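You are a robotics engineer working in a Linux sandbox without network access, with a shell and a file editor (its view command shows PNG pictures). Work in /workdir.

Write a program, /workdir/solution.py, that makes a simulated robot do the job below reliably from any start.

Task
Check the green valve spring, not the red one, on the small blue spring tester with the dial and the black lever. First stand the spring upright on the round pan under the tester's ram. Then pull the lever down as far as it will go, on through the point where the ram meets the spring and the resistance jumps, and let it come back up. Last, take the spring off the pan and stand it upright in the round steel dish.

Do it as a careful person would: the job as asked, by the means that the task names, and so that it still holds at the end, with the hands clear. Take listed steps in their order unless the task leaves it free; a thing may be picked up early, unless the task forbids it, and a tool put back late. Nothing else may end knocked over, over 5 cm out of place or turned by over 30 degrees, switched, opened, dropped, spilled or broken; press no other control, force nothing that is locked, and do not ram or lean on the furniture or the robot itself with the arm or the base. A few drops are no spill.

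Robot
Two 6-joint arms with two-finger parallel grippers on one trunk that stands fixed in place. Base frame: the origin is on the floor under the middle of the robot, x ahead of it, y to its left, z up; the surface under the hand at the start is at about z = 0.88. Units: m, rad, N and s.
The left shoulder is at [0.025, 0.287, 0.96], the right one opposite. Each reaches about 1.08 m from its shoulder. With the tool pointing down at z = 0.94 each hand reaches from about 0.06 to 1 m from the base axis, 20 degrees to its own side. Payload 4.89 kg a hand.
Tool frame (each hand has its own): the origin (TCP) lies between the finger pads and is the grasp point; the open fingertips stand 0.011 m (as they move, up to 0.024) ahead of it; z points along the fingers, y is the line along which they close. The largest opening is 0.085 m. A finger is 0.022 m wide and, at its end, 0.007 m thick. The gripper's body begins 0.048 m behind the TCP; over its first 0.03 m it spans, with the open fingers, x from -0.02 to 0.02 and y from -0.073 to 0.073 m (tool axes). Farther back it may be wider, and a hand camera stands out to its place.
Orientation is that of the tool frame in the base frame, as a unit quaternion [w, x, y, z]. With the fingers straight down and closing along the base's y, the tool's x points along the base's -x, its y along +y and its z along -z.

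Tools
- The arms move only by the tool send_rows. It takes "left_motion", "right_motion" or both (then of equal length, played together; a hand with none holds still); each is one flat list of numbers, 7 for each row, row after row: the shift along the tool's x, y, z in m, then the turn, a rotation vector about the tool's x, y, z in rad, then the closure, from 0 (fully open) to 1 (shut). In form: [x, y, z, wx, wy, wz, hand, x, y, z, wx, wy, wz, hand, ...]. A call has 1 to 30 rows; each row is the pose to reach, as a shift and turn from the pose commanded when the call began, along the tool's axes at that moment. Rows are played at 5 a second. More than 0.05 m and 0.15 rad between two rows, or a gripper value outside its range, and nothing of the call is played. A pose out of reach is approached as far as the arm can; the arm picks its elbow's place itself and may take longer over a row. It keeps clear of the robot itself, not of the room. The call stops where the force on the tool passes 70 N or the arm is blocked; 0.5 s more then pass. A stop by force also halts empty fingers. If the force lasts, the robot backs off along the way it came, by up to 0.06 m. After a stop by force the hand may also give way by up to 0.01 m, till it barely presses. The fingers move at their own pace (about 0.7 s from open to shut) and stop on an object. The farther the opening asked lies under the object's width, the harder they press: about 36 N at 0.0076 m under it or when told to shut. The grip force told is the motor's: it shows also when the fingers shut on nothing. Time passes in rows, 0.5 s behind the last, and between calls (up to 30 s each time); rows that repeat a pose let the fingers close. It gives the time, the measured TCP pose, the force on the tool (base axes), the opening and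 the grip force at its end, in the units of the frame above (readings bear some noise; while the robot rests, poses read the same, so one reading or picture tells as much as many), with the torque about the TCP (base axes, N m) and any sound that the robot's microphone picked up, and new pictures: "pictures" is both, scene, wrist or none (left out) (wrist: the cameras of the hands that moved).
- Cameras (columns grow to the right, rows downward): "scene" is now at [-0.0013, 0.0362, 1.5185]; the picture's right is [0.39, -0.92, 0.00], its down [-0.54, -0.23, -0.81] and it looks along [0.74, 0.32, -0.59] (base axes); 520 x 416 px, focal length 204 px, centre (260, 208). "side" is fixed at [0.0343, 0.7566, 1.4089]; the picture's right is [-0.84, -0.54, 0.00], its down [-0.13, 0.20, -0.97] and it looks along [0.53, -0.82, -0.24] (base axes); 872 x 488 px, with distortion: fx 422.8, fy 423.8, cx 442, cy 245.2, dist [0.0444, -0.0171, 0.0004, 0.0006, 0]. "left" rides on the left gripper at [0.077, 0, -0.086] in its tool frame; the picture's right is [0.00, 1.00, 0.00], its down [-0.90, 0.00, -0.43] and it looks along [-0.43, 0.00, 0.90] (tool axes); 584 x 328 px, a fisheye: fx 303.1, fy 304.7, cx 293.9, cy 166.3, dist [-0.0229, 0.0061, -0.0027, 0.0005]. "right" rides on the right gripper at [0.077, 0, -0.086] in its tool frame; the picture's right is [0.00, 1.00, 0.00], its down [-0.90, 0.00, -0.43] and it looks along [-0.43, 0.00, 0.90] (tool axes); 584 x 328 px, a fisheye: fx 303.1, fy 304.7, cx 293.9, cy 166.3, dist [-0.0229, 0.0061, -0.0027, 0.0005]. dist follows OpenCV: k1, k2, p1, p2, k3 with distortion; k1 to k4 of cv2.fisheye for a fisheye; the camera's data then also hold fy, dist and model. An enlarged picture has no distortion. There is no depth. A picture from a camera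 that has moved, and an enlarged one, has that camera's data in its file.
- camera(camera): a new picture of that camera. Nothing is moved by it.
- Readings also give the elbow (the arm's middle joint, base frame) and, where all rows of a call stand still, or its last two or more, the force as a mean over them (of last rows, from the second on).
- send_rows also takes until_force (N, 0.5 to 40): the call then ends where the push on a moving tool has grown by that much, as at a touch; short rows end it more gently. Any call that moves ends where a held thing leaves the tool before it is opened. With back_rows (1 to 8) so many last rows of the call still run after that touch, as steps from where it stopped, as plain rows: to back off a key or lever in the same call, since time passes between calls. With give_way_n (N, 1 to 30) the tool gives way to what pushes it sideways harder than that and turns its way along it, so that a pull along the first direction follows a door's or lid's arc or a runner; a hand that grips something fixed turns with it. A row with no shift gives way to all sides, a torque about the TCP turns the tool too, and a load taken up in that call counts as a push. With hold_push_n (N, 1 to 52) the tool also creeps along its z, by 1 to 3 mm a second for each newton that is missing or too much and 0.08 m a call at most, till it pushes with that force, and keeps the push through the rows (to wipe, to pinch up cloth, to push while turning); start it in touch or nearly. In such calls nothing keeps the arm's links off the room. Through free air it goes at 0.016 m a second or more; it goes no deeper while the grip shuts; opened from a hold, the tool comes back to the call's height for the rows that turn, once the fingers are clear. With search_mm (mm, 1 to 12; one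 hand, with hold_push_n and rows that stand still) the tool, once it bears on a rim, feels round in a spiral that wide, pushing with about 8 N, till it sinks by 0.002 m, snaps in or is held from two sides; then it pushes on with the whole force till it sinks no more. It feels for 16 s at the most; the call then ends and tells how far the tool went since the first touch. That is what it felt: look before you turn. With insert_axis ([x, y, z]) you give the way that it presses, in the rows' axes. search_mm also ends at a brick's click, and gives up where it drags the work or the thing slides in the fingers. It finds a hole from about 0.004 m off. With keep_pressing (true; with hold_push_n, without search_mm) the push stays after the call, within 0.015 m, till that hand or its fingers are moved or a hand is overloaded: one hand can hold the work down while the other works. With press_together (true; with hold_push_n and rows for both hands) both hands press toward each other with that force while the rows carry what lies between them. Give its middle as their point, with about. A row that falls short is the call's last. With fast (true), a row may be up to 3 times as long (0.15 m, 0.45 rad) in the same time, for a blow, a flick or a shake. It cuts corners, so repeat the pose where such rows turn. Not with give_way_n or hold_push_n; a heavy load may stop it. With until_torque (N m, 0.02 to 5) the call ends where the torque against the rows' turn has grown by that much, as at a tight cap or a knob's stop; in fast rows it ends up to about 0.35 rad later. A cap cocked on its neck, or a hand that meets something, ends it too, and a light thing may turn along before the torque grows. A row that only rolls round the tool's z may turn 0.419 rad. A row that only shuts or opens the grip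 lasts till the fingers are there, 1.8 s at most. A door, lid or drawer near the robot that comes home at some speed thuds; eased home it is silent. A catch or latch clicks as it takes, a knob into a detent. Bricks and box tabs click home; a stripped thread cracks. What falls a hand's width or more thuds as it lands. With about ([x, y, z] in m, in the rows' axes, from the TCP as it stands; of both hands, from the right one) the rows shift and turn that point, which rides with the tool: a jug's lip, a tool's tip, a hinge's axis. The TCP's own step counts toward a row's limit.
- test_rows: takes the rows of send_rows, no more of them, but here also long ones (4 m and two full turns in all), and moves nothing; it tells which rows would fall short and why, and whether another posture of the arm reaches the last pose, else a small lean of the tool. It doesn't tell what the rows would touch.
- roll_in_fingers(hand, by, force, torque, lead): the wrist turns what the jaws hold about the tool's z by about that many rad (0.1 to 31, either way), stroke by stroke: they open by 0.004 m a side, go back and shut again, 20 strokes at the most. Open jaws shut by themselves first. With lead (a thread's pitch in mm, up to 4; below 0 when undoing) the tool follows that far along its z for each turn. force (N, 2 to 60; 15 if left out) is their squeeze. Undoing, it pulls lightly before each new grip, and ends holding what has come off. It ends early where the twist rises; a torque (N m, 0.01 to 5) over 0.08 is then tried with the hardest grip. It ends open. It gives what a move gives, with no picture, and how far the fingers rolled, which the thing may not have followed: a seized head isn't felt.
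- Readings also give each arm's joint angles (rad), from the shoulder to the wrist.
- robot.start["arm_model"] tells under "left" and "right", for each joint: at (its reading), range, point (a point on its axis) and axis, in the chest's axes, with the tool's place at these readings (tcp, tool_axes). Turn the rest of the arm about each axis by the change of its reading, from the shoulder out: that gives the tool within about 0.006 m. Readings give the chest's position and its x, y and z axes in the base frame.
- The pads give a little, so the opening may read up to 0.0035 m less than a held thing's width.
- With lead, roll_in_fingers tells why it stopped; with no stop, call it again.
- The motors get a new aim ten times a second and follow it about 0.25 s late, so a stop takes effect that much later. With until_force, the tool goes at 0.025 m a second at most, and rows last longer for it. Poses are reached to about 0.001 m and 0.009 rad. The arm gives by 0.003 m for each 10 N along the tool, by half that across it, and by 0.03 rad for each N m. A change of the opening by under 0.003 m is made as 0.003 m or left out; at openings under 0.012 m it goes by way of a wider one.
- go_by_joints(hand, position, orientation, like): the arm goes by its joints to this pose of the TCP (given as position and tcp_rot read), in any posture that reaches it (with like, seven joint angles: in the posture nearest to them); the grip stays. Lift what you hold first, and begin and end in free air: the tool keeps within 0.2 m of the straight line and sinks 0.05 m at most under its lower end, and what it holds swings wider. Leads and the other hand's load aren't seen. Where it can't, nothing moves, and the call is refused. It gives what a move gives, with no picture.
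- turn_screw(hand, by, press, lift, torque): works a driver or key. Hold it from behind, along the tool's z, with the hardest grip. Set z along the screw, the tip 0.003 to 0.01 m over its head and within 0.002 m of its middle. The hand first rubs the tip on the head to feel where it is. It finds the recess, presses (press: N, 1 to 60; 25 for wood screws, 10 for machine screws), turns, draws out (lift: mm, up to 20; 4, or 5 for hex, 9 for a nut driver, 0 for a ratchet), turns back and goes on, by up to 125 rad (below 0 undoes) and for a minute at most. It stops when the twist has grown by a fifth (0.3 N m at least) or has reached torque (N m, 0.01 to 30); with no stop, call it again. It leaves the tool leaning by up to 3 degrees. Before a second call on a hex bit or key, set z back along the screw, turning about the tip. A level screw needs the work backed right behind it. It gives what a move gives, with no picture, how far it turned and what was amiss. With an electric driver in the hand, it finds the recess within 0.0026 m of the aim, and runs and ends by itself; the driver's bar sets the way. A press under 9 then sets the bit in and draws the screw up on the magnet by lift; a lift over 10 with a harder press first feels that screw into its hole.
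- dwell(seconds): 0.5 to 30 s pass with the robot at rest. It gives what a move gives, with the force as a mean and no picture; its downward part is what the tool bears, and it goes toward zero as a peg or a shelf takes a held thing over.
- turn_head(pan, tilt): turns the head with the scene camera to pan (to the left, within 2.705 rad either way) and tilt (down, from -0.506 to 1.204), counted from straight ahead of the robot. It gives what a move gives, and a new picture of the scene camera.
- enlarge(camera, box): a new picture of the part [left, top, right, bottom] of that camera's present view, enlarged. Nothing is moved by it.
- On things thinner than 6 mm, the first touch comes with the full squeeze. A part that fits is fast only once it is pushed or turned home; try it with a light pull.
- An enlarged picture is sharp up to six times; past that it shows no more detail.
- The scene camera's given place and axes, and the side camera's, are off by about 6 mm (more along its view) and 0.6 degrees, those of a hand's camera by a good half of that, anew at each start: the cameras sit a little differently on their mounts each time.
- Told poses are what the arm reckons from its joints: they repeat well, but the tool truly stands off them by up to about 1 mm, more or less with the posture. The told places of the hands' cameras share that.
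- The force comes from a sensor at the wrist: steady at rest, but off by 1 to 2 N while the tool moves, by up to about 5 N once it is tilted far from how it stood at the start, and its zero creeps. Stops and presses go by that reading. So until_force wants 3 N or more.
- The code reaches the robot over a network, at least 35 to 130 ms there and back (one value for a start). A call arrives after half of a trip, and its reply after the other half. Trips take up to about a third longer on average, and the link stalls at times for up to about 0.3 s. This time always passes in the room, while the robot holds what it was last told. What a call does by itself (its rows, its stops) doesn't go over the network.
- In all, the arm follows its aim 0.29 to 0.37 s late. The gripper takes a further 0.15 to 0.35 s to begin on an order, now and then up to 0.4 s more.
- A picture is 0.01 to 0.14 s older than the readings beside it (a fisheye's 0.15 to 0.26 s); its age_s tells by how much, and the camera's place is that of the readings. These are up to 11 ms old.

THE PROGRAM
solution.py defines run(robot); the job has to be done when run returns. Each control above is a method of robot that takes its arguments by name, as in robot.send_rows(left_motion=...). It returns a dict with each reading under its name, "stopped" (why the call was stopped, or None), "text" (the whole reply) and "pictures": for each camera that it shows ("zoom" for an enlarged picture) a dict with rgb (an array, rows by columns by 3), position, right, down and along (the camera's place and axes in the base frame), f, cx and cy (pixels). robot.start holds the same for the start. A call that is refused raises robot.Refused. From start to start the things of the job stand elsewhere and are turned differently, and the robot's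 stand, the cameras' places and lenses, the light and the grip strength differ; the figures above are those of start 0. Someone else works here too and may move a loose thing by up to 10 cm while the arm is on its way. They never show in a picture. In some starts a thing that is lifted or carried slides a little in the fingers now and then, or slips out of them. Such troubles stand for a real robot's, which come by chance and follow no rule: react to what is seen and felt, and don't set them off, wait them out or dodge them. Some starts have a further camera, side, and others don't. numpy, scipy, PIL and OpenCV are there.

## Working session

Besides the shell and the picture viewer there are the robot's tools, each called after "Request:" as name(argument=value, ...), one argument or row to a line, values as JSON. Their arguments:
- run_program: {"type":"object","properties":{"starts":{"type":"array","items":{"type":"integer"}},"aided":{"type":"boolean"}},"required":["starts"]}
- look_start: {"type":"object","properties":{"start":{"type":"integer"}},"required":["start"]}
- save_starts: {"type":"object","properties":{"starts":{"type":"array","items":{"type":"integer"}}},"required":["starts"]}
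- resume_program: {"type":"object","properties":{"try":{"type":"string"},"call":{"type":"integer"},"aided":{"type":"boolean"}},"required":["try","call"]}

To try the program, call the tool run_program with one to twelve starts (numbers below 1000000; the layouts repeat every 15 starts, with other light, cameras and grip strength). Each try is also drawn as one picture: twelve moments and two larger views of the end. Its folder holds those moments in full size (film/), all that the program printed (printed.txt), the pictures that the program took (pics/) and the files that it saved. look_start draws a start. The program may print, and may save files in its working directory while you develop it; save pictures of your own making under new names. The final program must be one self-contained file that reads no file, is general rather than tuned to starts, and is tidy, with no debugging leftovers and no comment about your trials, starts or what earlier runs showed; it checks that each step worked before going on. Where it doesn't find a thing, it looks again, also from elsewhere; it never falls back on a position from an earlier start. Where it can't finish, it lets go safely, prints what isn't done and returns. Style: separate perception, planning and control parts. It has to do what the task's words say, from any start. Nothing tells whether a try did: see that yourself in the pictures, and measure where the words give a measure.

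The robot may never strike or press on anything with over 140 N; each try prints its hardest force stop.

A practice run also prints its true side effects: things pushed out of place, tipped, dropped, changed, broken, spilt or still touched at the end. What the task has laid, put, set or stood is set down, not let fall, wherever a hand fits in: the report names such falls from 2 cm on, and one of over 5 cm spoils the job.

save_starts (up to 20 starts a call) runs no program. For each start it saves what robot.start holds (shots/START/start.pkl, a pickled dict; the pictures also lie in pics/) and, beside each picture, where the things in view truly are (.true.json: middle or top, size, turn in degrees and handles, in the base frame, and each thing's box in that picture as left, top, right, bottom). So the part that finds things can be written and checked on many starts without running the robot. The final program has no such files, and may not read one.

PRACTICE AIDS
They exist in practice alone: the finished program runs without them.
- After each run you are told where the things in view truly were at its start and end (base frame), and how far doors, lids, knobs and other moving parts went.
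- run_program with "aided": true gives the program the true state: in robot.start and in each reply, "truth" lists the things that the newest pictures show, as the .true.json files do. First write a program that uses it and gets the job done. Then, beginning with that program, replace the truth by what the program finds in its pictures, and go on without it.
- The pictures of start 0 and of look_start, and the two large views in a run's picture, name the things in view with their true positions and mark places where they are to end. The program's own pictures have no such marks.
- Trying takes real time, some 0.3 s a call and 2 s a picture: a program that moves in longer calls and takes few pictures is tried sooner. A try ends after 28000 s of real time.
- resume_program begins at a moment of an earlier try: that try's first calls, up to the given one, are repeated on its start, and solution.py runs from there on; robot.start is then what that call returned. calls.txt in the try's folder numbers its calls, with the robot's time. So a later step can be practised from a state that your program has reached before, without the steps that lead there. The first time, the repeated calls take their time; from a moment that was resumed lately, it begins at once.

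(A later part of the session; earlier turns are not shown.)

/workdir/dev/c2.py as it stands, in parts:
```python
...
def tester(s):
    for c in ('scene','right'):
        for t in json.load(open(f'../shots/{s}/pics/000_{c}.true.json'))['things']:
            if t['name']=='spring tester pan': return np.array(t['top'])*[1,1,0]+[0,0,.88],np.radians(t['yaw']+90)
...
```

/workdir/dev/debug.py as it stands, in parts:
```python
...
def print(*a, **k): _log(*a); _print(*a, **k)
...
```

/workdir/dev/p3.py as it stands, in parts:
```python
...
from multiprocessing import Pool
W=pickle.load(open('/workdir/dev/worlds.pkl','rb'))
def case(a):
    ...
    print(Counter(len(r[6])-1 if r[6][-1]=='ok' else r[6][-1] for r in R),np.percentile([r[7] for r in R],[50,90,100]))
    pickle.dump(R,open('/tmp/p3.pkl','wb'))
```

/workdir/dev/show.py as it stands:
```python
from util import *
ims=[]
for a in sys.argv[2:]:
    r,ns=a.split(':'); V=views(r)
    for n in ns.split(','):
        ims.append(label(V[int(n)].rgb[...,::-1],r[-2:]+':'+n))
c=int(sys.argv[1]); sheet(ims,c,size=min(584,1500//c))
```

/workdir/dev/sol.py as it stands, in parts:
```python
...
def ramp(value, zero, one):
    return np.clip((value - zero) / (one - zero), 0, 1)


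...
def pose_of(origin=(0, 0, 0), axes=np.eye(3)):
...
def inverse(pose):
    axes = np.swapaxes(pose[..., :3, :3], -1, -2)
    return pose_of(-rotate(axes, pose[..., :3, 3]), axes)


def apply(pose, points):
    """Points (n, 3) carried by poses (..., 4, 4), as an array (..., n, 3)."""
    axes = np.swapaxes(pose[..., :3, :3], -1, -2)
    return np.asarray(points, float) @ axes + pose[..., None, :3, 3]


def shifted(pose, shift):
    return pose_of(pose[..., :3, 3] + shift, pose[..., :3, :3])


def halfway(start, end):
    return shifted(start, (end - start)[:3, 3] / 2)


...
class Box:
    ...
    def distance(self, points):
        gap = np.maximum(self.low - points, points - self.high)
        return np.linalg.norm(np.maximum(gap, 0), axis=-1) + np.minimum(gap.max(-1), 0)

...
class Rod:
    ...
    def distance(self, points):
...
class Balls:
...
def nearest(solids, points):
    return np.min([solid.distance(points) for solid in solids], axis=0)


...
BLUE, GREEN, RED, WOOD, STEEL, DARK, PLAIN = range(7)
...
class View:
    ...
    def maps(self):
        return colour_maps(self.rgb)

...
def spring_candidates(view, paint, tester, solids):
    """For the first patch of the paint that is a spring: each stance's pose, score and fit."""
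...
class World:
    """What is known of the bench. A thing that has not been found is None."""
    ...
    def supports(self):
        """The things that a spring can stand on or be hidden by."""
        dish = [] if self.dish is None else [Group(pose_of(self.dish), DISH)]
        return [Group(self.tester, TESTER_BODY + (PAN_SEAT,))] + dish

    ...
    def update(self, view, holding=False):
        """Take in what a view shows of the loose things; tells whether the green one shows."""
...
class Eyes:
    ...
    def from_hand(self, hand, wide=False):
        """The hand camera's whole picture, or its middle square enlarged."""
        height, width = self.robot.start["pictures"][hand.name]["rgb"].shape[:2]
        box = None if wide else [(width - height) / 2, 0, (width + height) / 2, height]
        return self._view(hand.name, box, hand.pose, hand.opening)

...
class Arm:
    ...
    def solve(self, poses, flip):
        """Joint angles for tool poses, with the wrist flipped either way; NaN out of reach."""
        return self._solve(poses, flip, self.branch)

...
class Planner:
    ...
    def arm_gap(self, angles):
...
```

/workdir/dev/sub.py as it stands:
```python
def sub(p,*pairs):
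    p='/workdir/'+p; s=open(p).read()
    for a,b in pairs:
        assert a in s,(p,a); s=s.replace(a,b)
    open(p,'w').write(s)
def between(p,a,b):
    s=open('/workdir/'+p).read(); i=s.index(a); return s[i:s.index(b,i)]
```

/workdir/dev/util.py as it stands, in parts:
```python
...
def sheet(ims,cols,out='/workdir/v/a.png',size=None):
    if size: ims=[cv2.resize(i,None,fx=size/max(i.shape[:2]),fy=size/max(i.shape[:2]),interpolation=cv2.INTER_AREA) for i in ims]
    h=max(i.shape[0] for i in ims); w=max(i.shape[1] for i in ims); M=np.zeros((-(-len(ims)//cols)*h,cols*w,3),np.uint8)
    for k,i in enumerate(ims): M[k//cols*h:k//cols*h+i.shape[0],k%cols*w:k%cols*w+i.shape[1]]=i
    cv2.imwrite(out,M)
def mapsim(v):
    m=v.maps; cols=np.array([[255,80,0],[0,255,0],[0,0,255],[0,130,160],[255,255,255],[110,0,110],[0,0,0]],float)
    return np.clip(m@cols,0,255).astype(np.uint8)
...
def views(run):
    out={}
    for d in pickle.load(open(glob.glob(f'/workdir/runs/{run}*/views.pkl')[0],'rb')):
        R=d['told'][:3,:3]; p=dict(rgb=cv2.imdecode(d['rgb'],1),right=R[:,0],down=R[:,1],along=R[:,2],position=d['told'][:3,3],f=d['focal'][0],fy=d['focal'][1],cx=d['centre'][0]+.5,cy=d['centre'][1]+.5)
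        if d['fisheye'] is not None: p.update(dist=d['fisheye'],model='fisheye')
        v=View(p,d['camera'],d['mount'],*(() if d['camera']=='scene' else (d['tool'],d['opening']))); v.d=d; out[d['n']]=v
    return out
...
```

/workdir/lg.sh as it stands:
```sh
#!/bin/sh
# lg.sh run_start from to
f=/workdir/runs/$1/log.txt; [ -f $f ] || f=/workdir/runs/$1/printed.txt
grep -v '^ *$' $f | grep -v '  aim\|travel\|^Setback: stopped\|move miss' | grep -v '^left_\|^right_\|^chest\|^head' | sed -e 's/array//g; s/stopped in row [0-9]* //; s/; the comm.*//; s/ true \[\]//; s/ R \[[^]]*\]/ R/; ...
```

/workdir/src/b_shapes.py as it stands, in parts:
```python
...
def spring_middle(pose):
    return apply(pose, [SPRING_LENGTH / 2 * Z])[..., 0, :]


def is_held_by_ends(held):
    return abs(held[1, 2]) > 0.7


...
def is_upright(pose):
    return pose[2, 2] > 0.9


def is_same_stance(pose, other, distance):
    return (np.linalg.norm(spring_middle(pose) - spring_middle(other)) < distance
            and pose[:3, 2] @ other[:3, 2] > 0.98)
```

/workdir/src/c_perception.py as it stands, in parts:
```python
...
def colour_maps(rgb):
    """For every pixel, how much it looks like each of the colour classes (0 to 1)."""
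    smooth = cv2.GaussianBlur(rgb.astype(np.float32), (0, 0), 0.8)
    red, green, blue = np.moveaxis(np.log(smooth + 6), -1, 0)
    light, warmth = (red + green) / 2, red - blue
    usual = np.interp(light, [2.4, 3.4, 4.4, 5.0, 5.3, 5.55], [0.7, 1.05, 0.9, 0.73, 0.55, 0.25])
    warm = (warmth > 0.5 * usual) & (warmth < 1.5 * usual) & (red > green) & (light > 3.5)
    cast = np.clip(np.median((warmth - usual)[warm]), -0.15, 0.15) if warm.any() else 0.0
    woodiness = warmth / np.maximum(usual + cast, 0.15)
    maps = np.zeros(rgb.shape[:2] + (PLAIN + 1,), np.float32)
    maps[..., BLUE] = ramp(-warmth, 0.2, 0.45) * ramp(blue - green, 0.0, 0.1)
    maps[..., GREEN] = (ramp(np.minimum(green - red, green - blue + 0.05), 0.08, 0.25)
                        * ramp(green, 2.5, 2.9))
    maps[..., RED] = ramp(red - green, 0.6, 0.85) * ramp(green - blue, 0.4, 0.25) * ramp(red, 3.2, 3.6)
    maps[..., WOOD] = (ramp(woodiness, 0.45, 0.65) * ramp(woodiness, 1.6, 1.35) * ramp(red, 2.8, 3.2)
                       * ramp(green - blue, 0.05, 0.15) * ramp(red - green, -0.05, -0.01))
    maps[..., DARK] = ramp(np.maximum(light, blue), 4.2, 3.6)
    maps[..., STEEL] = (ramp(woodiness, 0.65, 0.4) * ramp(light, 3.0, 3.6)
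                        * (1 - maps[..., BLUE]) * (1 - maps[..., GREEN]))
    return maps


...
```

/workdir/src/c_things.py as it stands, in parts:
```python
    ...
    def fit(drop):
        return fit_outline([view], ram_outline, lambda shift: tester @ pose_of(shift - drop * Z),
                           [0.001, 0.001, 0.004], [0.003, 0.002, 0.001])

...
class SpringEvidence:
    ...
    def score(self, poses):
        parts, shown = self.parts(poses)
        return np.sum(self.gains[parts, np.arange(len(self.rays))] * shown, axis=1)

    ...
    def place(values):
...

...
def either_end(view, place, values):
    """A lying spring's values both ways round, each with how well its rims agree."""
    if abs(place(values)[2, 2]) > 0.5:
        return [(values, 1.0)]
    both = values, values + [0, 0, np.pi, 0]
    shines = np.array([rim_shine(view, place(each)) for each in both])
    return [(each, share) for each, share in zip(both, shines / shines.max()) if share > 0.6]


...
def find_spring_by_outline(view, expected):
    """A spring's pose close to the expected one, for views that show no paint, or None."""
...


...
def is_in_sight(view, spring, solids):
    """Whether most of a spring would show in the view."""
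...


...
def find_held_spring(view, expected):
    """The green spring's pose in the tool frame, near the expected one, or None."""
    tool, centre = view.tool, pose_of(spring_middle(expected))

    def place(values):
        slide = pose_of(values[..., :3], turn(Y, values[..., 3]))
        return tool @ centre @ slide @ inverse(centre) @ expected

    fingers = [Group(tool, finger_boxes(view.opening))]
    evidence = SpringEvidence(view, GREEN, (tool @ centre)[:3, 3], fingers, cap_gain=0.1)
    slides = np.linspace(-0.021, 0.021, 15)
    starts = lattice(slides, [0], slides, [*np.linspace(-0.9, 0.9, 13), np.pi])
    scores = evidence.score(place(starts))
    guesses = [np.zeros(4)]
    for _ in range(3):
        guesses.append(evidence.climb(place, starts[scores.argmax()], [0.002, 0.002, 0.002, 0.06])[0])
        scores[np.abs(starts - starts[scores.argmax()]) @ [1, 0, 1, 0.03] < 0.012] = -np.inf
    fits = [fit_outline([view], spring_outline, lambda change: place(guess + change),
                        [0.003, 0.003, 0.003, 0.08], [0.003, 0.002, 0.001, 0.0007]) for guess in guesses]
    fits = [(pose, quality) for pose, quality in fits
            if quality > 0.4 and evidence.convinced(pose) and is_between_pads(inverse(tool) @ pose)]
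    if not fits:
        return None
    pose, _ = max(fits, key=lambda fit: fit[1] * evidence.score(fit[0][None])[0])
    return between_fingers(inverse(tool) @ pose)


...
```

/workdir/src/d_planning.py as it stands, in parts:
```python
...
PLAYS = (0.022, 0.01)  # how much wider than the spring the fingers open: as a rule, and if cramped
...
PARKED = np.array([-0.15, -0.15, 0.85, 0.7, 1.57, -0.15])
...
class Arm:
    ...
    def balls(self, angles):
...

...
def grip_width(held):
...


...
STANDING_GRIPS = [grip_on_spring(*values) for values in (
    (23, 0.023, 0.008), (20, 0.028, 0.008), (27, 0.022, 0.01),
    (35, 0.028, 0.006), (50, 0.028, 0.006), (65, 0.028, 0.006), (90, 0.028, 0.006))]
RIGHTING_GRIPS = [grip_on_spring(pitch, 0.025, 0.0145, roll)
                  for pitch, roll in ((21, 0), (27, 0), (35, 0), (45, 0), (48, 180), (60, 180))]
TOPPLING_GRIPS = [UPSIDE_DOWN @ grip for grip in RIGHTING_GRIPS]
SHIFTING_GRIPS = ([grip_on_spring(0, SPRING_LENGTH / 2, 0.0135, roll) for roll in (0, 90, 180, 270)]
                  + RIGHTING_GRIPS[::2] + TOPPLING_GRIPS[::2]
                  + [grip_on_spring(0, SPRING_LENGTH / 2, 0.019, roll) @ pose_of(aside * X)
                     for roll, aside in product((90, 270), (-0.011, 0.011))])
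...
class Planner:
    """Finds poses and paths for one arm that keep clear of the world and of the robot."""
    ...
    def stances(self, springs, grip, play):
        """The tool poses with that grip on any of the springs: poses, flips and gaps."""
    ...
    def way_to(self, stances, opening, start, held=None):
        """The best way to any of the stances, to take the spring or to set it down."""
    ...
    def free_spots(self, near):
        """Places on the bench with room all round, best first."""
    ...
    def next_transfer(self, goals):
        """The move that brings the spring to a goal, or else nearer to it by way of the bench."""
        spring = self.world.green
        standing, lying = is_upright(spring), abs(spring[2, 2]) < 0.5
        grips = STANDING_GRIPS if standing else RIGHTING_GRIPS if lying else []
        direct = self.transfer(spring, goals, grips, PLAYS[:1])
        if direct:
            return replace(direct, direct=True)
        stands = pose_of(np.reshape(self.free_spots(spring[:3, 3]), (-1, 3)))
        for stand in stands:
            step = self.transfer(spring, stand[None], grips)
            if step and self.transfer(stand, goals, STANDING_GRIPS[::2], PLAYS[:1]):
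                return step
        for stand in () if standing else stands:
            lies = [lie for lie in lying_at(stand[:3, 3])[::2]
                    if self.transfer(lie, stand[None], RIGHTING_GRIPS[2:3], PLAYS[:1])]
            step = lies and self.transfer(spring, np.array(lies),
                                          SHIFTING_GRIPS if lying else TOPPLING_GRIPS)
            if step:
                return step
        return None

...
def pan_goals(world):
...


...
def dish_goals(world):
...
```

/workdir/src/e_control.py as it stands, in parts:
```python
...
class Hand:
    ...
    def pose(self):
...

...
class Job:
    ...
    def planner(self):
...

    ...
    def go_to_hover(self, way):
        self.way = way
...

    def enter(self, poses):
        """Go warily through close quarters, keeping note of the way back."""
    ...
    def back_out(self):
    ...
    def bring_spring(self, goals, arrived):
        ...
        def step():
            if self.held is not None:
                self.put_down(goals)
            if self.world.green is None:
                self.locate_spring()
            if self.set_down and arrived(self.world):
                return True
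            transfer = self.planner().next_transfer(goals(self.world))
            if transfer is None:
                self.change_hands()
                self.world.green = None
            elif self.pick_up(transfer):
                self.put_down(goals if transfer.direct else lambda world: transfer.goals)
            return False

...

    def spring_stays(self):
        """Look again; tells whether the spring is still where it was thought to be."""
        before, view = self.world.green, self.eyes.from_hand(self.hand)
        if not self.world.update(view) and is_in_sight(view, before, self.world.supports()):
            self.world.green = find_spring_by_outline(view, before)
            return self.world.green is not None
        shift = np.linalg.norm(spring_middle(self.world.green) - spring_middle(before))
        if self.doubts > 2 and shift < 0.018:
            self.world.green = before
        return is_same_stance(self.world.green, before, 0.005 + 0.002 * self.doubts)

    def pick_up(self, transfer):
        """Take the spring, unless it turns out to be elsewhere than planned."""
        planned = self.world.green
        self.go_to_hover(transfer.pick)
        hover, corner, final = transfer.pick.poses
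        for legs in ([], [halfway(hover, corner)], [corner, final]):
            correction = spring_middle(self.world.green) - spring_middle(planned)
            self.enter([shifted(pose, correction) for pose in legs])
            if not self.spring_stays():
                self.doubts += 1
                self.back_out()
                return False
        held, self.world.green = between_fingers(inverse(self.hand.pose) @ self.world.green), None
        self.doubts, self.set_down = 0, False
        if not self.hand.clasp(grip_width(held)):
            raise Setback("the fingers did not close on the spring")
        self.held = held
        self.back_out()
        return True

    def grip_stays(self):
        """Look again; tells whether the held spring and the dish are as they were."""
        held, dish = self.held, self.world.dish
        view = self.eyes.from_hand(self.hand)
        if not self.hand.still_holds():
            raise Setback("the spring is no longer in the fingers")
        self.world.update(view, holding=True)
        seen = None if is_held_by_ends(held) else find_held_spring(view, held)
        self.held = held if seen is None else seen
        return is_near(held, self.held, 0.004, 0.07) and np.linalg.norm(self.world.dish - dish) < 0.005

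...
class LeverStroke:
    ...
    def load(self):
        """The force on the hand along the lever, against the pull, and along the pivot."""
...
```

```bash
cd /workdir; cat /tmp/p3.txt | cut -c1-150; ./lg.sh 017_start17 14 400 135 | grep -v ' G - *R* *D* *$' | awk '!/grip True/' | sed 's/ y \[[^]]*\]//; s/ F \[.*//' | head -150
```

```text
0 5 2 [-0.103 -0.003  0.024] 137 False ['NONE'] 8
0 11 0 [-0.103 -0.037  0.024] 0 True ['l56', 'NOPATH2'] 8
1 8 1 [0.041 0.131 0.018] -56 True ['NONE'] 19
1 9 2 [-0.095  0.112  0.024] -140 True ['NONE'] 16
3 2 0 [-0.077 -0.054  0.029] 0 False ['NONE'] 7
4 1 1 [-0.162 -0.026  0.032] -148 True ['NONE'] 7
5 2 1 [-0.126  0.16   0.032] 165 True ['NONE'] 10
6 1 1 [-0.07  -0.167  0.018] 73 False ['NONE'] 4
6 2 1 [-0.12  -0.024  0.018] -60 False ['NONE'] 3
6 4 0 [-0.153 -0.255  0.024] 0 False ['NONE'] 4
6 5 1 [-0.029 -0.252  0.018] 131 False ['NONE'] 4
6 8 2 [-0.169 -0.212  0.024] 55 False ['NONE'] 2
6 9 2 [-0.001 -0.126  0.024] 144 False ['NONE'] 2
6 11 1 [-0.119 -0.066  0.018] -112 False ['NONE'] 5
7 1 2 [0.029 0.053 0.094] 130 False ['NONE'] 4
10 4 2 [-0.057 -0.1    0.024] 85 False ['r56', 'NOPATH2'] 7
10 9 1 [0.028 0.061 0.088] 159 False ['NONE'] 8
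11 10 2 [0.041 0.045 0.094] -132 False ['NONE'] 7
12 6 1 [-0.084 -0.36   0.018] 129 False ['NONE'] 7
13 1 0 [-0.245  0.227  0.038] 0 True ['NONE'] 1
14 3 2 [-0.027  0.083  0.029] 101 True ['NONE'] 8
14 8 1 [-0.222  0.199  0.032] 94 True ['r56', 'NOPATH2'] 5
Counter({2: 80, 1: 73, 'NONE': 19, 3: 5, 'NOPATH2': 3}) [ 3.5  7.  27. ]
[ 27 45.9] right G (([ 0.574, -0.129, 0.9 ]), 1) D
[ 30 52.1] right G (([ 0.574, -0.129, 0.9 ]), 1)
[ 31 54.9] clasp True 0.0356 40.9
[ 32 54.9] STOP the held thing left the tool
[ 32 57.2] Setback: the held thing left the tool
[ 36 62.4] right G (([ 0.566, -0.098, 0.901]), 0) R D
[ 38 66.9] right G (([ 0.564, -0.096, 0.901]), 0) R D
[ 38 66.9] transfer 1.7s ('at [ 0.562 -0.089 0.915] z [-0. 0. -1.] open 56 worth 5.6 q5 1.6', False)
[ 42 81.4] right G (([ 0.567, -0.096, 0.901]), 0) D
[ 44 86.4] right G (([ 0.569, -0.094, 0.901]), 0)
[ 47 91.3] right G (([ 0.568, -0.094, 0.901]), 0)
[ 48 93.7] clasp True 0.036 40.7
[ 52 99.1] unload 0.1s at [ 0.557 -0.189 0.916] z [-0.02 0.04 -1. ] open 56 worth 18.0 q5 1.5
[ 59 109.5] STOP the force on the tool changed by as much as was asked; the
[ 59 114.2] feel True left 34.5
[ 65 121.7] right G (([ 0.564, -0.199, 0.901]), 0)
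[ 69 132.5] right G (([ 0.56 , -0.201, 0.901]), 0) R
[ 69 132.5] transfer 0.3s ('at [ 0.554 -0.19 0.915] z [ 0.17 -0.31 -0.93] open 56 worth 3.0 q5 1.9', True)
[ 73 146.0] right G (([ 0.565, -0.198, 0.901]), 0) R
[ 73 146.0] transfer 0.3s ('at [ 0.559 -0.187 0.915] z [ 0.16 -0.32 -0.93] open 56 worth 10.8 q5 1.9', True)
[ 75 150.4] right G (([ 0.564, -0.198, 0.901]), 0)
[ 77 155.4] right G (([ 0.563, -0.198, 0.901]), 0) R
[ 80 162.4] right G (([ 0.562, -0.197, 0.901]), 0)
[ 81 165.0] clasp True 0.036 41.0
[ 85 170.1] grip False c [-17.5 0. 33.1] pitch -154.6 w 0.036
[ 85 170.1] unload 0.2s at [ 0.538 -0.157 0.924] z [ 0.21 -0.37 -0.9 ] open 56 worth 20.4 q5 2.0
[ 92 183.5] STOP the force on the tool changed by as much as was asked; the
[ 92 189.2] feel True left 27.7
[ 98 197.1] right G (([ 0.546, -0.17 , 0.901]), 0) R
[102 211.6] right G (([ 0.544, -0.176, 0.901]), 0) R D
[102 211.6] transfer 0.3s ('at [ 0.538 -0.164 0.915] z [ 0.18 -0.31 -0.93] open 56 worth 2.9 q5 1.9', True)
[106 225.5] right G (([ 0.546, -0.17 , 0.901]), 0)
[106 225.5] transfer 0.3s ('at [ 0.54 -0.159 0.915] z [ 0.18 -0.31 -0.93] open 56 worth 10.8 q5 1.9', True)
[108 228.1] right G (([ 0.546, -0.171, 0.901]), 0) R
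[110 232.6] right G (([ 0.547, -0.171, 0.901]), 0) R
[113 239.6] right G (([ 0.546, -0.17 , 0.901]), 0)
[114 242.1] clasp True 0.036 40.4
[118 247.1] grip False c [-13.7 0. 28.7] pitch -153.4 w 0.036
[118 247.1] unload 0.2s at [ 0.521 -0.161 0.921] z [ 0.22 -0.39 -0.89] open 56 worth 20.1 q5 2.0
[122 254.6] grip False c [-5.7 0. 23.4] pitch -154.7 w 0.036
[123 258.5] unload 0.2s at [ 0.526 -0.17 0.92 ] z [ 0.21 -0.37 -0.9 ] open 56 worth 20.1 q5 2.0
[125 259.6] grip False c [-12.5 0. 27.5] pitch -152.1 w 0.036
[125 259.6] unload 0.2s at [ 0.521 -0.162 0.92 ] z [ 0.23 -0.41 -0.88] open 56 worth 20.0 q5 2.1
[131 271.1] STOP the held thing left the tool
[131 273.1] Setback: the held thing left the tool
[136 279.8] right G (([ 0.531, -0.132, 0.901]), 0) R
[141 295.4] right G (([ 0.531, -0.136, 0.901]), 0) R D
[141 295.4] transfer 0.3s ('at [ 0.528 -0.123 0.915] z [ 0.09 -0.35 -0.93] open 56 worth 2.6 q5 1.9', True)
[145 308.5] right G (([ 0.533, -0.131, 0.901]), 0) R
[145 308.5] transfer 0.3s ('at [ 0.529 -0.118 0.915] z [ 0.11 -0.34 -0.93] open 56 worth 10.8 q5 1.9', True)
[147 312.9] right G (([ 0.532, -0.131, 0.901]), 0)
[149 316.5] right G (([ 0.531, -0.131, 0.901]), 0)
[152 322.6] by outline True
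[153 324.8] clasp True 0.036 40.6
[154 324.8] STOP the held thing left the tool
[154 326.2] Setback: the held thing left the tool
[158 331.8] right G (([ 0.536, -0.144, 0.901]), 0)
[162 344.1] right G (([ 0.536, -0.151, 0.901]), 0) R D
[162 344.1] transfer 0.3s ('at [ 0.533 -0.138 0.915] z [ 0.07 -0.35 -0.93] open 56 worth 2.5 q5 1.9', True)
[166 357.5] right G (([ 0.536, -0.145, 0.901]), 0) R
[166 357.5] transfer 0.4s ('at [ 0.534 -0.132 0.915] z [ 0.06 -0.35 -0.93] open 56 worth 10.7 q5 1.9', True)
[168 362.6] right G (([ 0.537, -0.144, 0.901]), 0)
[170 368.1] right G (([ 0.538, -0.145, 0.901]), 0) R
[173 376.1] by outline False
[177 381.6] right G (([ 0.536, -0.145, 0.901]), 0)
[181 395.8] right G (([ 0.536, -0.151, 0.901]), 0) R D
[181 395.8] transfer 0.3s ('at [ 0.533 -0.138 0.915] z [ 0.08 -0.35 -0.93] open 56 worth 2.5 q5 1.9', True)
[185 409.4] right G (([ 0.537, -0.145, 0.901]), 0) R
[187 414.2] right G (([ 0.537, -0.145, 0.901]), 0)
[190 422.2] by outline False
[194 427.7] right G (([ 0.536, -0.145, 0.901]), 0)
[198 441.2] right G (([ 0.535, -0.15 , 0.901]), 0) R D
[198 441.2] transfer 0.3s ('at [ 0.533 -0.137 0.915] z [ 0.07 -0.35 -0.93] open 56 worth 2.5 q5 1.9', True)
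[202 454.1] right G (([ 0.536, -0.145, 0.901]), 0) R
[204 458.6] right G (([ 0.536, -0.145, 0.901]), 0) R
[207 466.4] by outline False
[211 471.7] right G (([ 0.536, -0.145, 0.901]), 0) R
[215 485.1] right G (([ 0.536, -0.15 , 0.901]), 0) R D
[215 485.1] transfer 0.3s ('at [ 0.533 -0.137 0.915] z [ 0.07 -0.35 -0.93] open 56 worth 2.5 q5 1.9', True)
[219 497.9] right G (([ 0.537, -0.146, 0.901]), 0)
[221 502.8] right G (([ 0.536, -0.145, 0.901]), 0) R
[224 510.6] by outline False
[228 516.0] right G (([ 0.537, -0.145, 0.901]), 0) R
[232 529.8] right G (([ 0.535, -0.15 , 0.901]), 0) R D
[232 529.8] transfer 0.3s ('at [ 0.533 -0.137 0.915] z [ 0.07 -0.35 -0.93] open 56 worth 2.5 q5 1.9', True)
[236 543.1] right G (([ 0.538, -0.146, 0.901]), 0) R
[238 547.9] right G (([ 0.536, -0.145, 0.901]), 0) R
[241 556.0] by outline False
[245 561.6] right G (([ 0.536, -0.145, 0.901]), 0)
[249 575.5] right G (([ 0.535, -0.15 , 0.901]), 0) R D
[249 575.5] transfer 0.3s ('at [ 0.533 -0.137 0.915] z [ 0.07 -0.35 -0.93] open 56 worth 2.5 q5 1.9', True)
[253 589.2] right G (([ 0.536, -0.145, 0.901]), 0)
[255 594.4] right G (([ 0.536, -0.145, 0.901]), 0) R
[258 602.5] by outline False
[262 607.9] right G (([ 0.536, -0.145, 0.901]), 0)
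[266 621.5] right G (([ 0.536, -0.151, 0.901]), 0) R D
[266 621.5] transfer 0.3s ('at [ 0.533 -0.138 0.915] z [ 0.07 -0.35 -0.93] open 56 worth 2.5 q5 1.9', True)
[270 634.4] right G (([ 0.536, -0.146, 0.901]), 0) R
[272 639.2] right G (([ 0.537, -0.145, 0.901]), 0)
[275 647.4] right G (([ 0.537, -0.142, 0.901]), 0)
[276 650.1] clasp True 0.036 40.9
[278 652.1] STOP the held thing left the tool
[278 653.8] Setback: the held thing left the tool
[281 657.3] right G (([ 0.522, -0.253, 0.9 ]), 1)
[281 657.3] transfer 0.8s ('at [ 0.522 -0.26 0.909] z [ 0. 0.92 -0.39] open 56 worth 8.2 q5 0.7', True)
[284 667.1] right G (([ 0.517, -0.259, 0.901]), 0) R
[284 667.1] transfer 2.5s ('at [ 0.524 -0.257 0.915] z [ 0. 0. -1.] open 70 worth 13.6 q5 1.6', False)
[288 683.1] right G (([ 0.516, -0.253, 0.901]), 0)
[290 688.8] right G (([ 0.518, -0.255, 0.901]), 0)
[293 693.9] right G (([ 0.517, -0.255, 0.901]), 0)
[294 697.6] clasp True 0.036 40.0
[298 702.8] unload 0.2s at [ 0.536 -0.27 0.914] z [-0. -0. -1.] open 70 worth 19.2 q5 1.6
[305 715.2] STOP the force on the tool changed by as much as was asked; the
[305 719.2] feel True left 37.5
[311 727.0] right G (([ 0.531, -0.257, 0.901]), 0) R
[315 740.6] right G (([ 0.529, -0.256, 0.901]), 0) R
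[315 740.6] transfer 0.3s ('at [ 0.534 -0.268 0.915] z [-0.14 0.33 -0.93] open 56 worth 2.7 q5 1.3', True)
[321 757.2] right G (([ 0.534, -0.258, 0.901]), 0) R
[321 757.2] transfer 0.3s ('at [ 0.54 -0.27 0.915] z [-0.16 0.32 -0.93] open 56 worth 10.7 q5 1.3', True)
[323 761.2] right G (([ 0.534, -0.258, 0.901]), 0) R
[325 765.9] right G (([ 0.534, -0.258, 0.901]), 0)
[328 772.6] right G (([ 0.536, -0.262, 0.901]), 0) R
[329 776.3] clasp True 0.036 40.1
[333 781.3] grip False c [-9.5 0. 23.3] pitch 21.1 w 0.036
[333 781.3] unload 0.1s at [ 0.747 -0.064 1.002] z [ 0.46 0.81 -0.36] open 56 worth 10.0 q5 0.5
[341 803.4] STOP the force on the tool changed by as much as was asked; the 
[341 805.7] feel True left 33.8
[346 812.4] right G (([ 0.756, -0.049, 0.985]), 1)
[346 812.4] lever 0.6s at [ 0.671 -0.096 1.279] z [-0.13 0.78 -0.61] open 56 worth 35.7 q5 0.7
[350 827.8] clasp True 0.0252 41.0
[384 889.5] lever at 0.9
[385 889.5] right G (([ 0.757, -0.048, 0.985]), 1)
[385 889.5] transfer 1.2s ('at [ 0.75 -0.049 0.999] z [ 0.93 0.16 -0.34] open 56 worth 6.9 q5 -1.8', True)
[388 896.7] right G (([ 0.757, -0.048, 0.985]), 1)
[390 902.1] right G (([ 0.756, -0.049, 0.985]), 1)
[393 908.7] right G (([ 0.756, -0.049, 0.985]), 1)
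[394 914.8] clasp True 0.0353 41.0
[398 919.9] grip False c [-17.8 0. 17.1] pitch 21.5 w 0.0349
[398 919.9] unload 0.4s at [0.596 0.011 0.937] z [ 0.87 0.32 -0.37] open 56 worth 20.1 q5 -1.8
[405 930.8] STOP the force on the tool changed by as much as was asked; the
[405 935.7] feel True left 33.1
[411 943.4] right G (([0.604, 0.015, 0.914]), 1)
[414 954.1] Done: the spring was tested and stands in the dish.
[414 954.1] END
```

```bash
cd /workdir/dev && python3 show.py 4 017_start17:80,85,118,122,170,173,275,281
```

```text
(no output)
```

View /workdir/v/a.png

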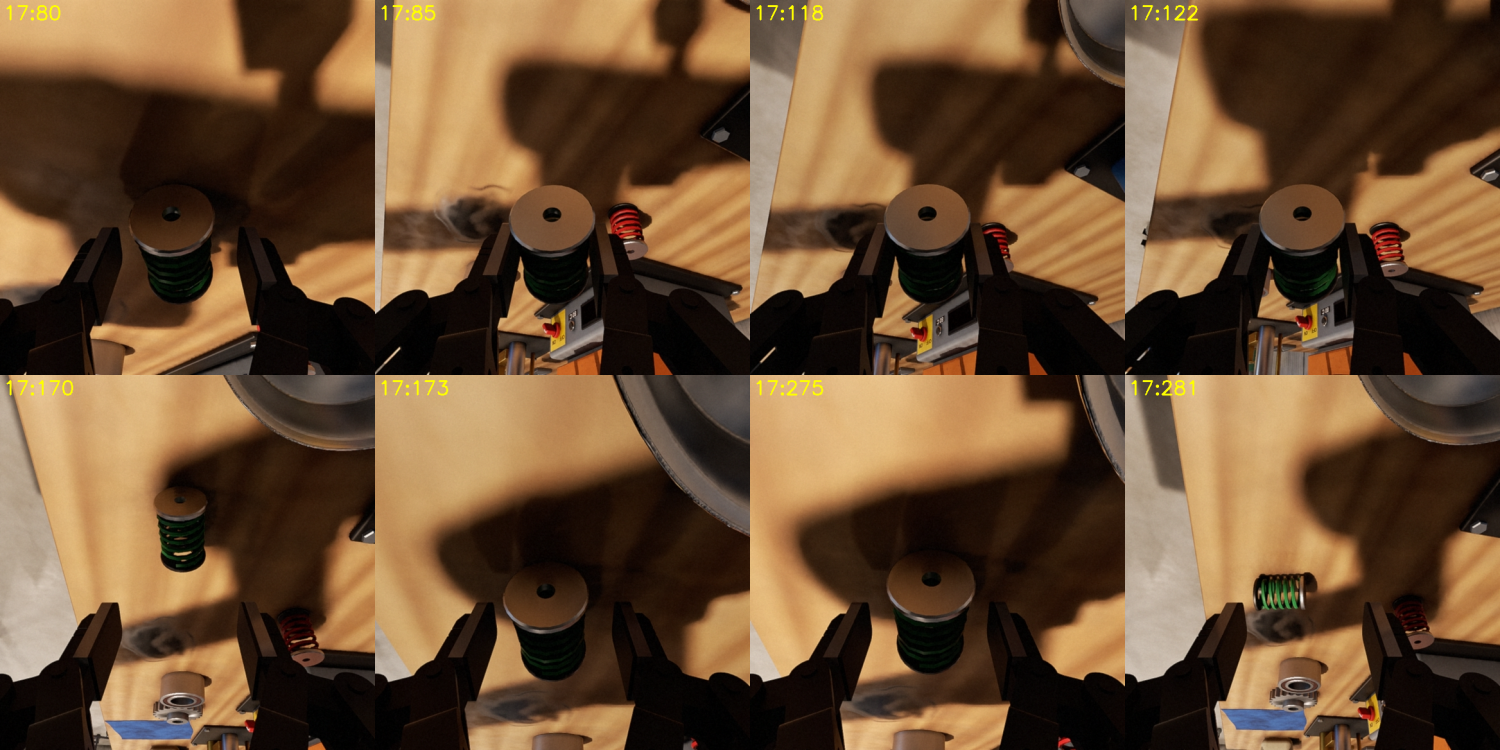

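```bash
cd /workdir/dev && cat > t1.py <<'E'
from util import *
V=views('017_start17')
ims=[]
for n in (173,190,275,152,281):
    v=V[n]; w=World(v.d['tester'],dish=v.d['dish'])
    c=spring_candidates(v,GREEN,w.tester,w.supports())
    print(n,v.rgb.shape,'green px',v.maps[...,GREEN].sum().round(),[(round(x[0][2,2]),round(x[1],2),round(float(x[2]),2)) for x in c])
    ims+= [np.clip(v.rgb[...,::-1]*4.,0,255).astype(np.uint8),mapsim(v)]
v=V[173]; h=v.rgb.shape[0]; print(v.rgb[int(.68*h):int(.78*h):4,int(.44*h):int(.5*h)].mean(1).round())
sheet(ims[:8],4,size=375)
E
python3 t1.py
```

```text
173 (584, 584, 3) green px 1600.0 []
190 (584, 584, 3) green px 1956.0 []
275 (584, 584, 3) green px 2275.0 [(0, 0.56, 1.0), (0, 0.55, 1.0)]
152 (584, 584, 3) green px 1861.0 []
281 (584, 584, 3) green px 1740.0 [(1, 0.49, 1.0), (0, 0.5, 0.89), (0, 0.66, 0.92), (0, 0.48, 0.77), (0, 0.43, 0.89)]
[[78. 68. 62.]
 [57. 54. 48.]
 [ 2.  4.  2.]
 [ 1.  2.  1.]
 [ 2.  3.  2.]
 [ 2.  6.  3.]
 [ 2.  4.  2.]
 [ 1.  2.  1.]
 [ 2.  5.  2.]
 [ 3.  9.  3.]
 [ 1.  3.  1.]
 [ 2.  6.  2.]
 [18. 31. 16.]
 [ 2.  5.  2.]
 [ 5. 17.  5.]]
```

View /workdir/v/a.png

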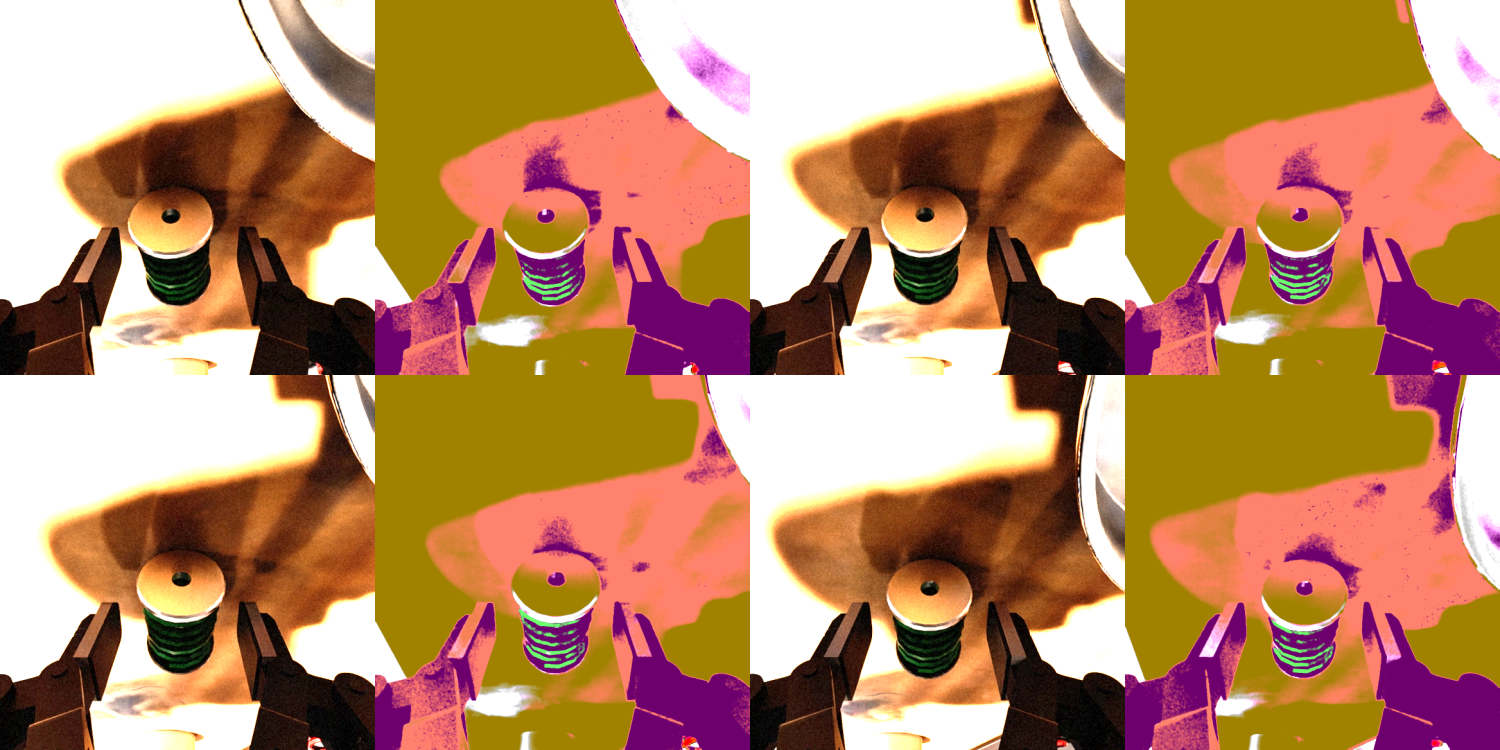

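```bash
cd /workdir/dev && cat > t2.py <<'E'
from util import *
from multiprocessing import Pool
def g(rgb,lo,hi,extra,sig):
    s=cv2.GaussianBlur(rgb.astype(np.float32),(0,0),sig); r,gr,b=np.moveaxis(np.log(s+6),-1,0)
    return ramp(np.minimum(gr-r,gr-b+.05)-extra*ramp(gr,2.9,2.4),.08,.25)*ramp(gr,lo,hi)
P=[(2.5,2.9,0,.8),(2.2,2.5,0,.8),(2.2,2.5,.07,.8),(2.25,2.55,.05,.8)]
def one(run):
    V=views(run); out=[]
    for n,v in list(V.items())[::3]:
        m=[g(v.rgb,*p)*v.free for p in P]; far=cv2.dilate((m[0]>.6).astype(np.uint8),np.ones((61,61)))==0
        out.append([((x>.4)&far).sum() for x in m]+[x[~far].sum() for x in m])
    o=np.array(out,float); return run,o[:,:4].max(0),np.median(o[:,5:]/(o[:,4:5]+1),0).round(2)
runs=sorted(os.path.basename(os.path.dirname(f)) for f in glob.glob('/workdir/runs/01[5-7]*/views.pkl'))
for r in Pool(2).map(one,runs,1): print(*r)
v=views('017_start17')[173]; print([g(v.rgb,*p).sum() for p in P])
E
OMP_NUM_THREADS=1 python3 t2.py
```

```text
015_start13 [0. 1. 0. 0.] [1.01 1.01 1.01]
015_start3 [1. 1. 1. 1.] [1.01 1.01 1.01]
015_start5 [ 1. 13.  7.  9.] [1.01 1.01 1.01]
015_start6 [0. 4. 1. 1.] [1. 1. 1.]
015_start7 [ 0. 10.  4.  4.] [1.02 1.02 1.01]
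015_start8 [0. 0. 0. 0.] [0.98 0.98 0.98]
016_start10 [21. 21. 21. 21.] [1.01 1.01 1.01]
016_start11 [0. 0. 0. 0.] [1. 1. 1.]
016_start12 [0. 0. 0. 0.] [1. 1. 1.]
016_start14 [0. 3. 2. 2.] [1. 1. 1.]
016_start15 [0. 0. 0. 0.] [1. 1. 1.]
016_start16 [0. 0. 0. 0.] [1.02 1.02 1.01]
016_start17 [0. 5. 0. 0.] [1.04 1.03 1.03]
016_start19 [0. 0. 0. 0.] [0.99 0.99 0.99]
016_start9 [0. 2. 0. 0.] [1. 1. 1.]
017_start11 [13. 13. 13. 13.] [1. 1. 1.]
017_start16 [0. 2. 1. 0.] [1.02 1.01 1.01]
017_start17 [ 2. 15.  8.  9.] [1.19 1.16 1.15]
[np.float32(1599.689), np.float32(3043.8835), np.float32(2853.8115), np.float32(2723.6274)]
```

```bash
cd /workdir && python3 - <<'E'
import sys; sys.path.insert(0,'dev')
from sub import *
sub('src/c_perception.py',('ramp(green, 2.5, 2.9)','ramp(green, 2.2, 2.5)'))
sub('src/c_things.py',
('''    pose, _ = max(fits, key=lambda fit: fit[1] * evidence.score(fit[0][None])[0])
''','''    pose, _ = max(fits, key=lambda fit: fit[1] * evidence.score(fit[0][None])[0]
                  * (1 + 0.2 * is_same_stance(fit[0], tool @ expected, 0.004)))
'''))
sub('src/b_shapes.py',
('''def is_same_stance(''','''def is_lying(pose):
    return abs(pose[2, 2]) < 0.5


def is_same_stance('''))
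sub('src/c_things.py',('if abs(place(values)[2, 2]) > 0.5:','if not is_lying(place(values)):'))
sub('src/d_planning.py',('is_upright(spring), abs(spring[2, 2]) < 0.5','is_upright(spring), is_lying(spring)'))
sub('src/e_control.py',
('''        seen = None if is_held_by_ends(held) else find_held_spring(view, held)
''','''        seen = None if is_lying(view.tool @ held) else find_held_spring(view, held)
'''),
('''            if self.set_down and arrived(self.world):
                return True
            transfer = self.planner().next_transfer(goals(self.world))
            if transfer is None:
''','''            if self.set_down and arrived(self.world):
                return True
            transfer = self.planner().next_transfer(goals(self.world))
            if transfer is None and arrived(self.world):
                return True
            if transfer is None:
'''),
(between('src/e_control.py','    def spring_stays(self):','        held, self.world.green = between'),
'''    def spring_stays(self, must_show):
        """Look again; tells whether the spring is still where it was thought to be."""
        before, view = self.world.green, self.eyes.from_hand(self.hand)
        if not self.world.update(view) and is_in_sight(view, before, self.world.supports()):
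            seen = find_spring_by_outline(view, before)
            self.world.green = before if seen is None and not must_show else seen
            return self.world.green is not None
        shift = np.linalg.norm(spring_middle(self.world.green) - spring_middle(before))
        if self.doubts > 2 and shift < 0.018:
            self.world.green = before
        return is_same_stance(self.world.green, before, 0.005 + 0.002 * self.doubts)

    def pick_up(self, transfer):
        """Take the spring, unless it turns out to be elsewhere than planned."""
        planned = self.world.green
        self.go_to_hover(transfer.pick)
        hover, corner, final = transfer.pick.poses
        for legs in ([], [halfway(hover, corner)], [corner, final]):
            correction = spring_middle(self.world.green) - spring_middle(planned)
            self.enter([shifted(pose, correction) for pose in legs])
            if not self.spring_stays(must_show=len(legs) < 2 and self.doubts < 2):
                self.doubts += 1
                self.back_out()
                return False
'''))
E
./build.sh && cd dev && cat > p4.py <<'E'
from util import *
W=pickle.load(open('worlds.pkl','rb')); R=pickle.load(open('/tmp/p3.pkl','rb'))
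for r in R:
    if r[6][-1]=='ok': continue
    s,k,st,loc,head,todish,log,t,g=r; w0,A=W[s]; w=replace(w0); w.green=g; goals=dish_goals(w) if todish else pan_goals(w)
    out=[]
    for n in A:
        o=A[[m for m in A if m!=n][0]]; pl=Planner(w,A[n],np.array([.3,.1,1.8,.2,-1.8,0]),Balls(o.balls(PARKED),o.ball_radii))
        fam=[STANDING_GRIPS,SHIFTING_GRIPS+RIGHTING_GRIPS,TOPPLING_GRIPS][st]
        S=[pl.stances(g[None],gr,PLAYS[1]) for gr in fam]
        ways=[len(x[0]) and pl.way_to(x,grip_width(inverse(gr))+PLAYS[1],pl.angles) for x,gr in zip(S,fam)]
        spots=pl.free_spots(g[:3,3])
        out.append('%s st%d w%d spots%d/%d'%(n[0],sum(len(x[0]) for x in S),sum(map(bool,ways)),sum(bool(pl.transfer(pose_of(p),goals,STANDING_GRIPS[::2],PLAYS[:1])) for p in spots),len(spots)))
    print(s,k,['up','lie','down'][st],loc,head,'dish' if todish else 'pan',log,out)
E
python3 p4.py
```

```text
0 5 down [-0.103 -0.003  0.024] 137 pan ['NONE'] ['l st0 w0 spots4/4', 'r st0 w0 spots3/4']
0 11 up [-0.103 -0.037  0.024] 0 dish ['l56', 'NOPATH2'] ['l st55 w3 spots4/4', 'r st50 w5 spots4/4']
1 8 lie [0.041 0.131 0.018] -56 dish ['NONE'] ['l st18 w0 spots4/4', 'r st6 w0 spots4/4']
1 9 down [-0.095  0.112  0.024] -140 dish ['NONE'] ['l st0 w0 spots4/4', 'r st0 w0 spots4/4']
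3 2 up [-0.077 -0.054  0.029] 0 pan ['NONE'] ['l st0 w0 spots4/4', 'r st0 w0 spots4/4']
4 1 lie [-0.162 -0.026  0.032] -148 dish ['NONE'] ['l st0 w0 spots4/4', 'r st0 w0 spots4/4']
5 2 lie [-0.126  0.16   0.032] 165 dish ['NONE'] ['l st0 w0 spots4/4', 'r st0 w0 spots4/4']
6 1 lie [-0.07  -0.167  0.018] 73 pan ['NONE'] ['l st0 w0 spots0/4', 'r st109 w0 spots2/4']
6 2 lie [-0.12  -0.024  0.018] -60 pan ['NONE'] ['l st1 w0 spots0/4', 'r st34 w1 spots2/4']
6 4 up [-0.153 -0.255  0.024] 0 pan ['NONE'] ['l st0 w0 spots0/4', 'r st90 w0 spots2/4']
6 5 lie [-0.029 -0.252  0.018] 131 pan ['NONE'] ['l st0 w0 spots0/4', 'r st26 w0 spots2/4']
6 8 down [-0.169 -0.212  0.024] 55 pan ['NONE'] ['l st0 w0 spots0/4', 'r st75 w0 spots2/4']
6 9 down [-0.001 -0.126  0.024] 144 pan ['NONE'] ['l st0 w0 spots0/4', 'r st84 w0 spots2/4']
6 11 lie [-0.119 -0.066  0.018] -112 pan ['NONE'] ['l st1 w1 spots0/4', 'r st78 w1 spots2/4']
7 1 down [0.029 0.053 0.094] 130 pan ['NONE'] ['l st32 w1 spots4/4', 'r st6 w0 spots3/4']
10 4 down [-0.057 -0.1    0.024] 85 pan ['r56', 'NOPATH2'] ['l st10 w3 spots4/4', 'r st80 w4 spots4/4']
10 9 lie [0.028 0.061 0.088] 159 pan ['NONE'] ['l st14 w0 spots4/4', 'r st0 w0 spots4/4']
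11 10 down [0.041 0.045 0.094] -132 pan ['NONE'] ['l st22 w0 spots4/4', 'r st0 w0 spots4/4']
12 6 lie [-0.084 -0.36   0.018] 129 pan ['NONE'] ['l st0 w0 spots4/4', 'r st0 w0 spots4/4']
13 1 up [-0.245  0.227  0.038] 0 dish ['NONE'] ['l st0 w0 spots4/4', 'r st0 w0 spots4/4']
14 3 down [-0.027  0.083  0.029] 101 dish ['NONE'] ['l st3 w0 spots4/4', 'r st1 w0 spots4/4']
14 8 lie [-0.222  0.199  0.032] 94 dish ['r56', 'NOPATH2'] ['l st126 w18 spots4/4', 'r st81 w14 spots4/4']
```

```bash
cd /workdir/dev && cat > p5.py <<'E'
from util import *
W=pickle.load(open('worlds.pkl','rb')); R=pickle.load(open('/tmp/p3.pkl','rb'))
w0,A=W[6]; print(w0.tester[:3,:3].round(2)[:2,:2],[apply(inverse(w0.tester),[A[n].points[0]]) for n in A])
for r in R:
    if r[6][-1]=='ok' or r[0] not in(6,1): continue
    s,k,st,loc,head,todish,log,t,g=r; w0,A=W[s]; w=replace(w0); w.green=g; n='right'; o=A['left']; arm=A[n]
    pl=Planner(w,arm,np.array([.3,.1,1.8,.2,-1.8,0]),Balls(o.balls(PARKED),o.ball_radii))
    fam=[STANDING_GRIPS,SHIFTING_GRIPS+RIGHTING_GRIPS,TOPPLING_GRIPS][st]; why=[]
    for gr in fam:
        F,fl,gp=pl.stances(g[None],gr,PLAYS[1])
        for f,l in zip(F,fl):
            q=arm.solve(f,l); c=arm.balls(q); L=arm.ball_links; be=(L>=2)&(L<5)
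            parts={type(x).__name__+str(i):(x.distance(c[be])-arm.ball_radii[be]).min() for i,x in enumerate(pl.fixed+pl.lever)}
            parts['robot']=(nearest(pl.robot,c[L>=2])-arm.ball_radii[L>=2]-.03).min(); parts['all']=pl.arm_gap(q)+1e-6
            m=min(parts,key=parts.get); why.append(m if parts[m]<.0115 else 'free')
    from collections import Counter
    print(s,k,loc,Counter(why))
w=W[6][0]; c=w.clutter; h=(c.gaps<0).sum(2); im=cv2.applyColorMap((h*7).astype(np.uint8),cv2.COLORMAP_JET)[::-1,::-1]
V=views('015_start6'); v=[v for v in V.values() if v.camera=='scene' and v.d['wide']][0]
sheet([cv2.resize(im,None,fx=5,fy=5,interpolation=0),v.rgb[...,::-1]],2)
E
python3 p5.py
```

```text
[[ 0.7   0.71]
 [-0.71  0.7 ]] [array([[-1.0634,  0.3348,  0.0778]]), array([[-0.4664, -0.2561,  0.0778]])]
1 8 [0.041 0.131 0.018] Counter({'Group0': 6})
1 9 [-0.095  0.112  0.024] Counter()
6 1 [-0.07  -0.167  0.018] Counter({'Clutter4': 97, 'Group0': 11, 'Group5': 1})
6 2 [-0.12  -0.024  0.018] Counter({'Clutter4': 28, 'Group0': 2, 'free': 2, 'Group5': 1, 'all': 1})
6 4 [-0.153 -0.255  0.024] Counter({'Clutter4': 75, 'all': 7, 'Group0': 5, 'Box3': 3})
6 5 [-0.029 -0.252  0.018] Counter({'Clutter4': 16, 'Group0': 10})
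6 8 [-0.169 -0.212  0.024] Counter({'Clutter4': 47, 'Group0': 18, 'all': 10})
6 9 [-0.001 -0.126  0.024] Counter({'Clutter4': 84})
6 11 [-0.119 -0.066  0.018] Counter({'Clutter4': 50, 'Group5': 21, 'Group0': 4, 'all': 2, 'free': 1})
```

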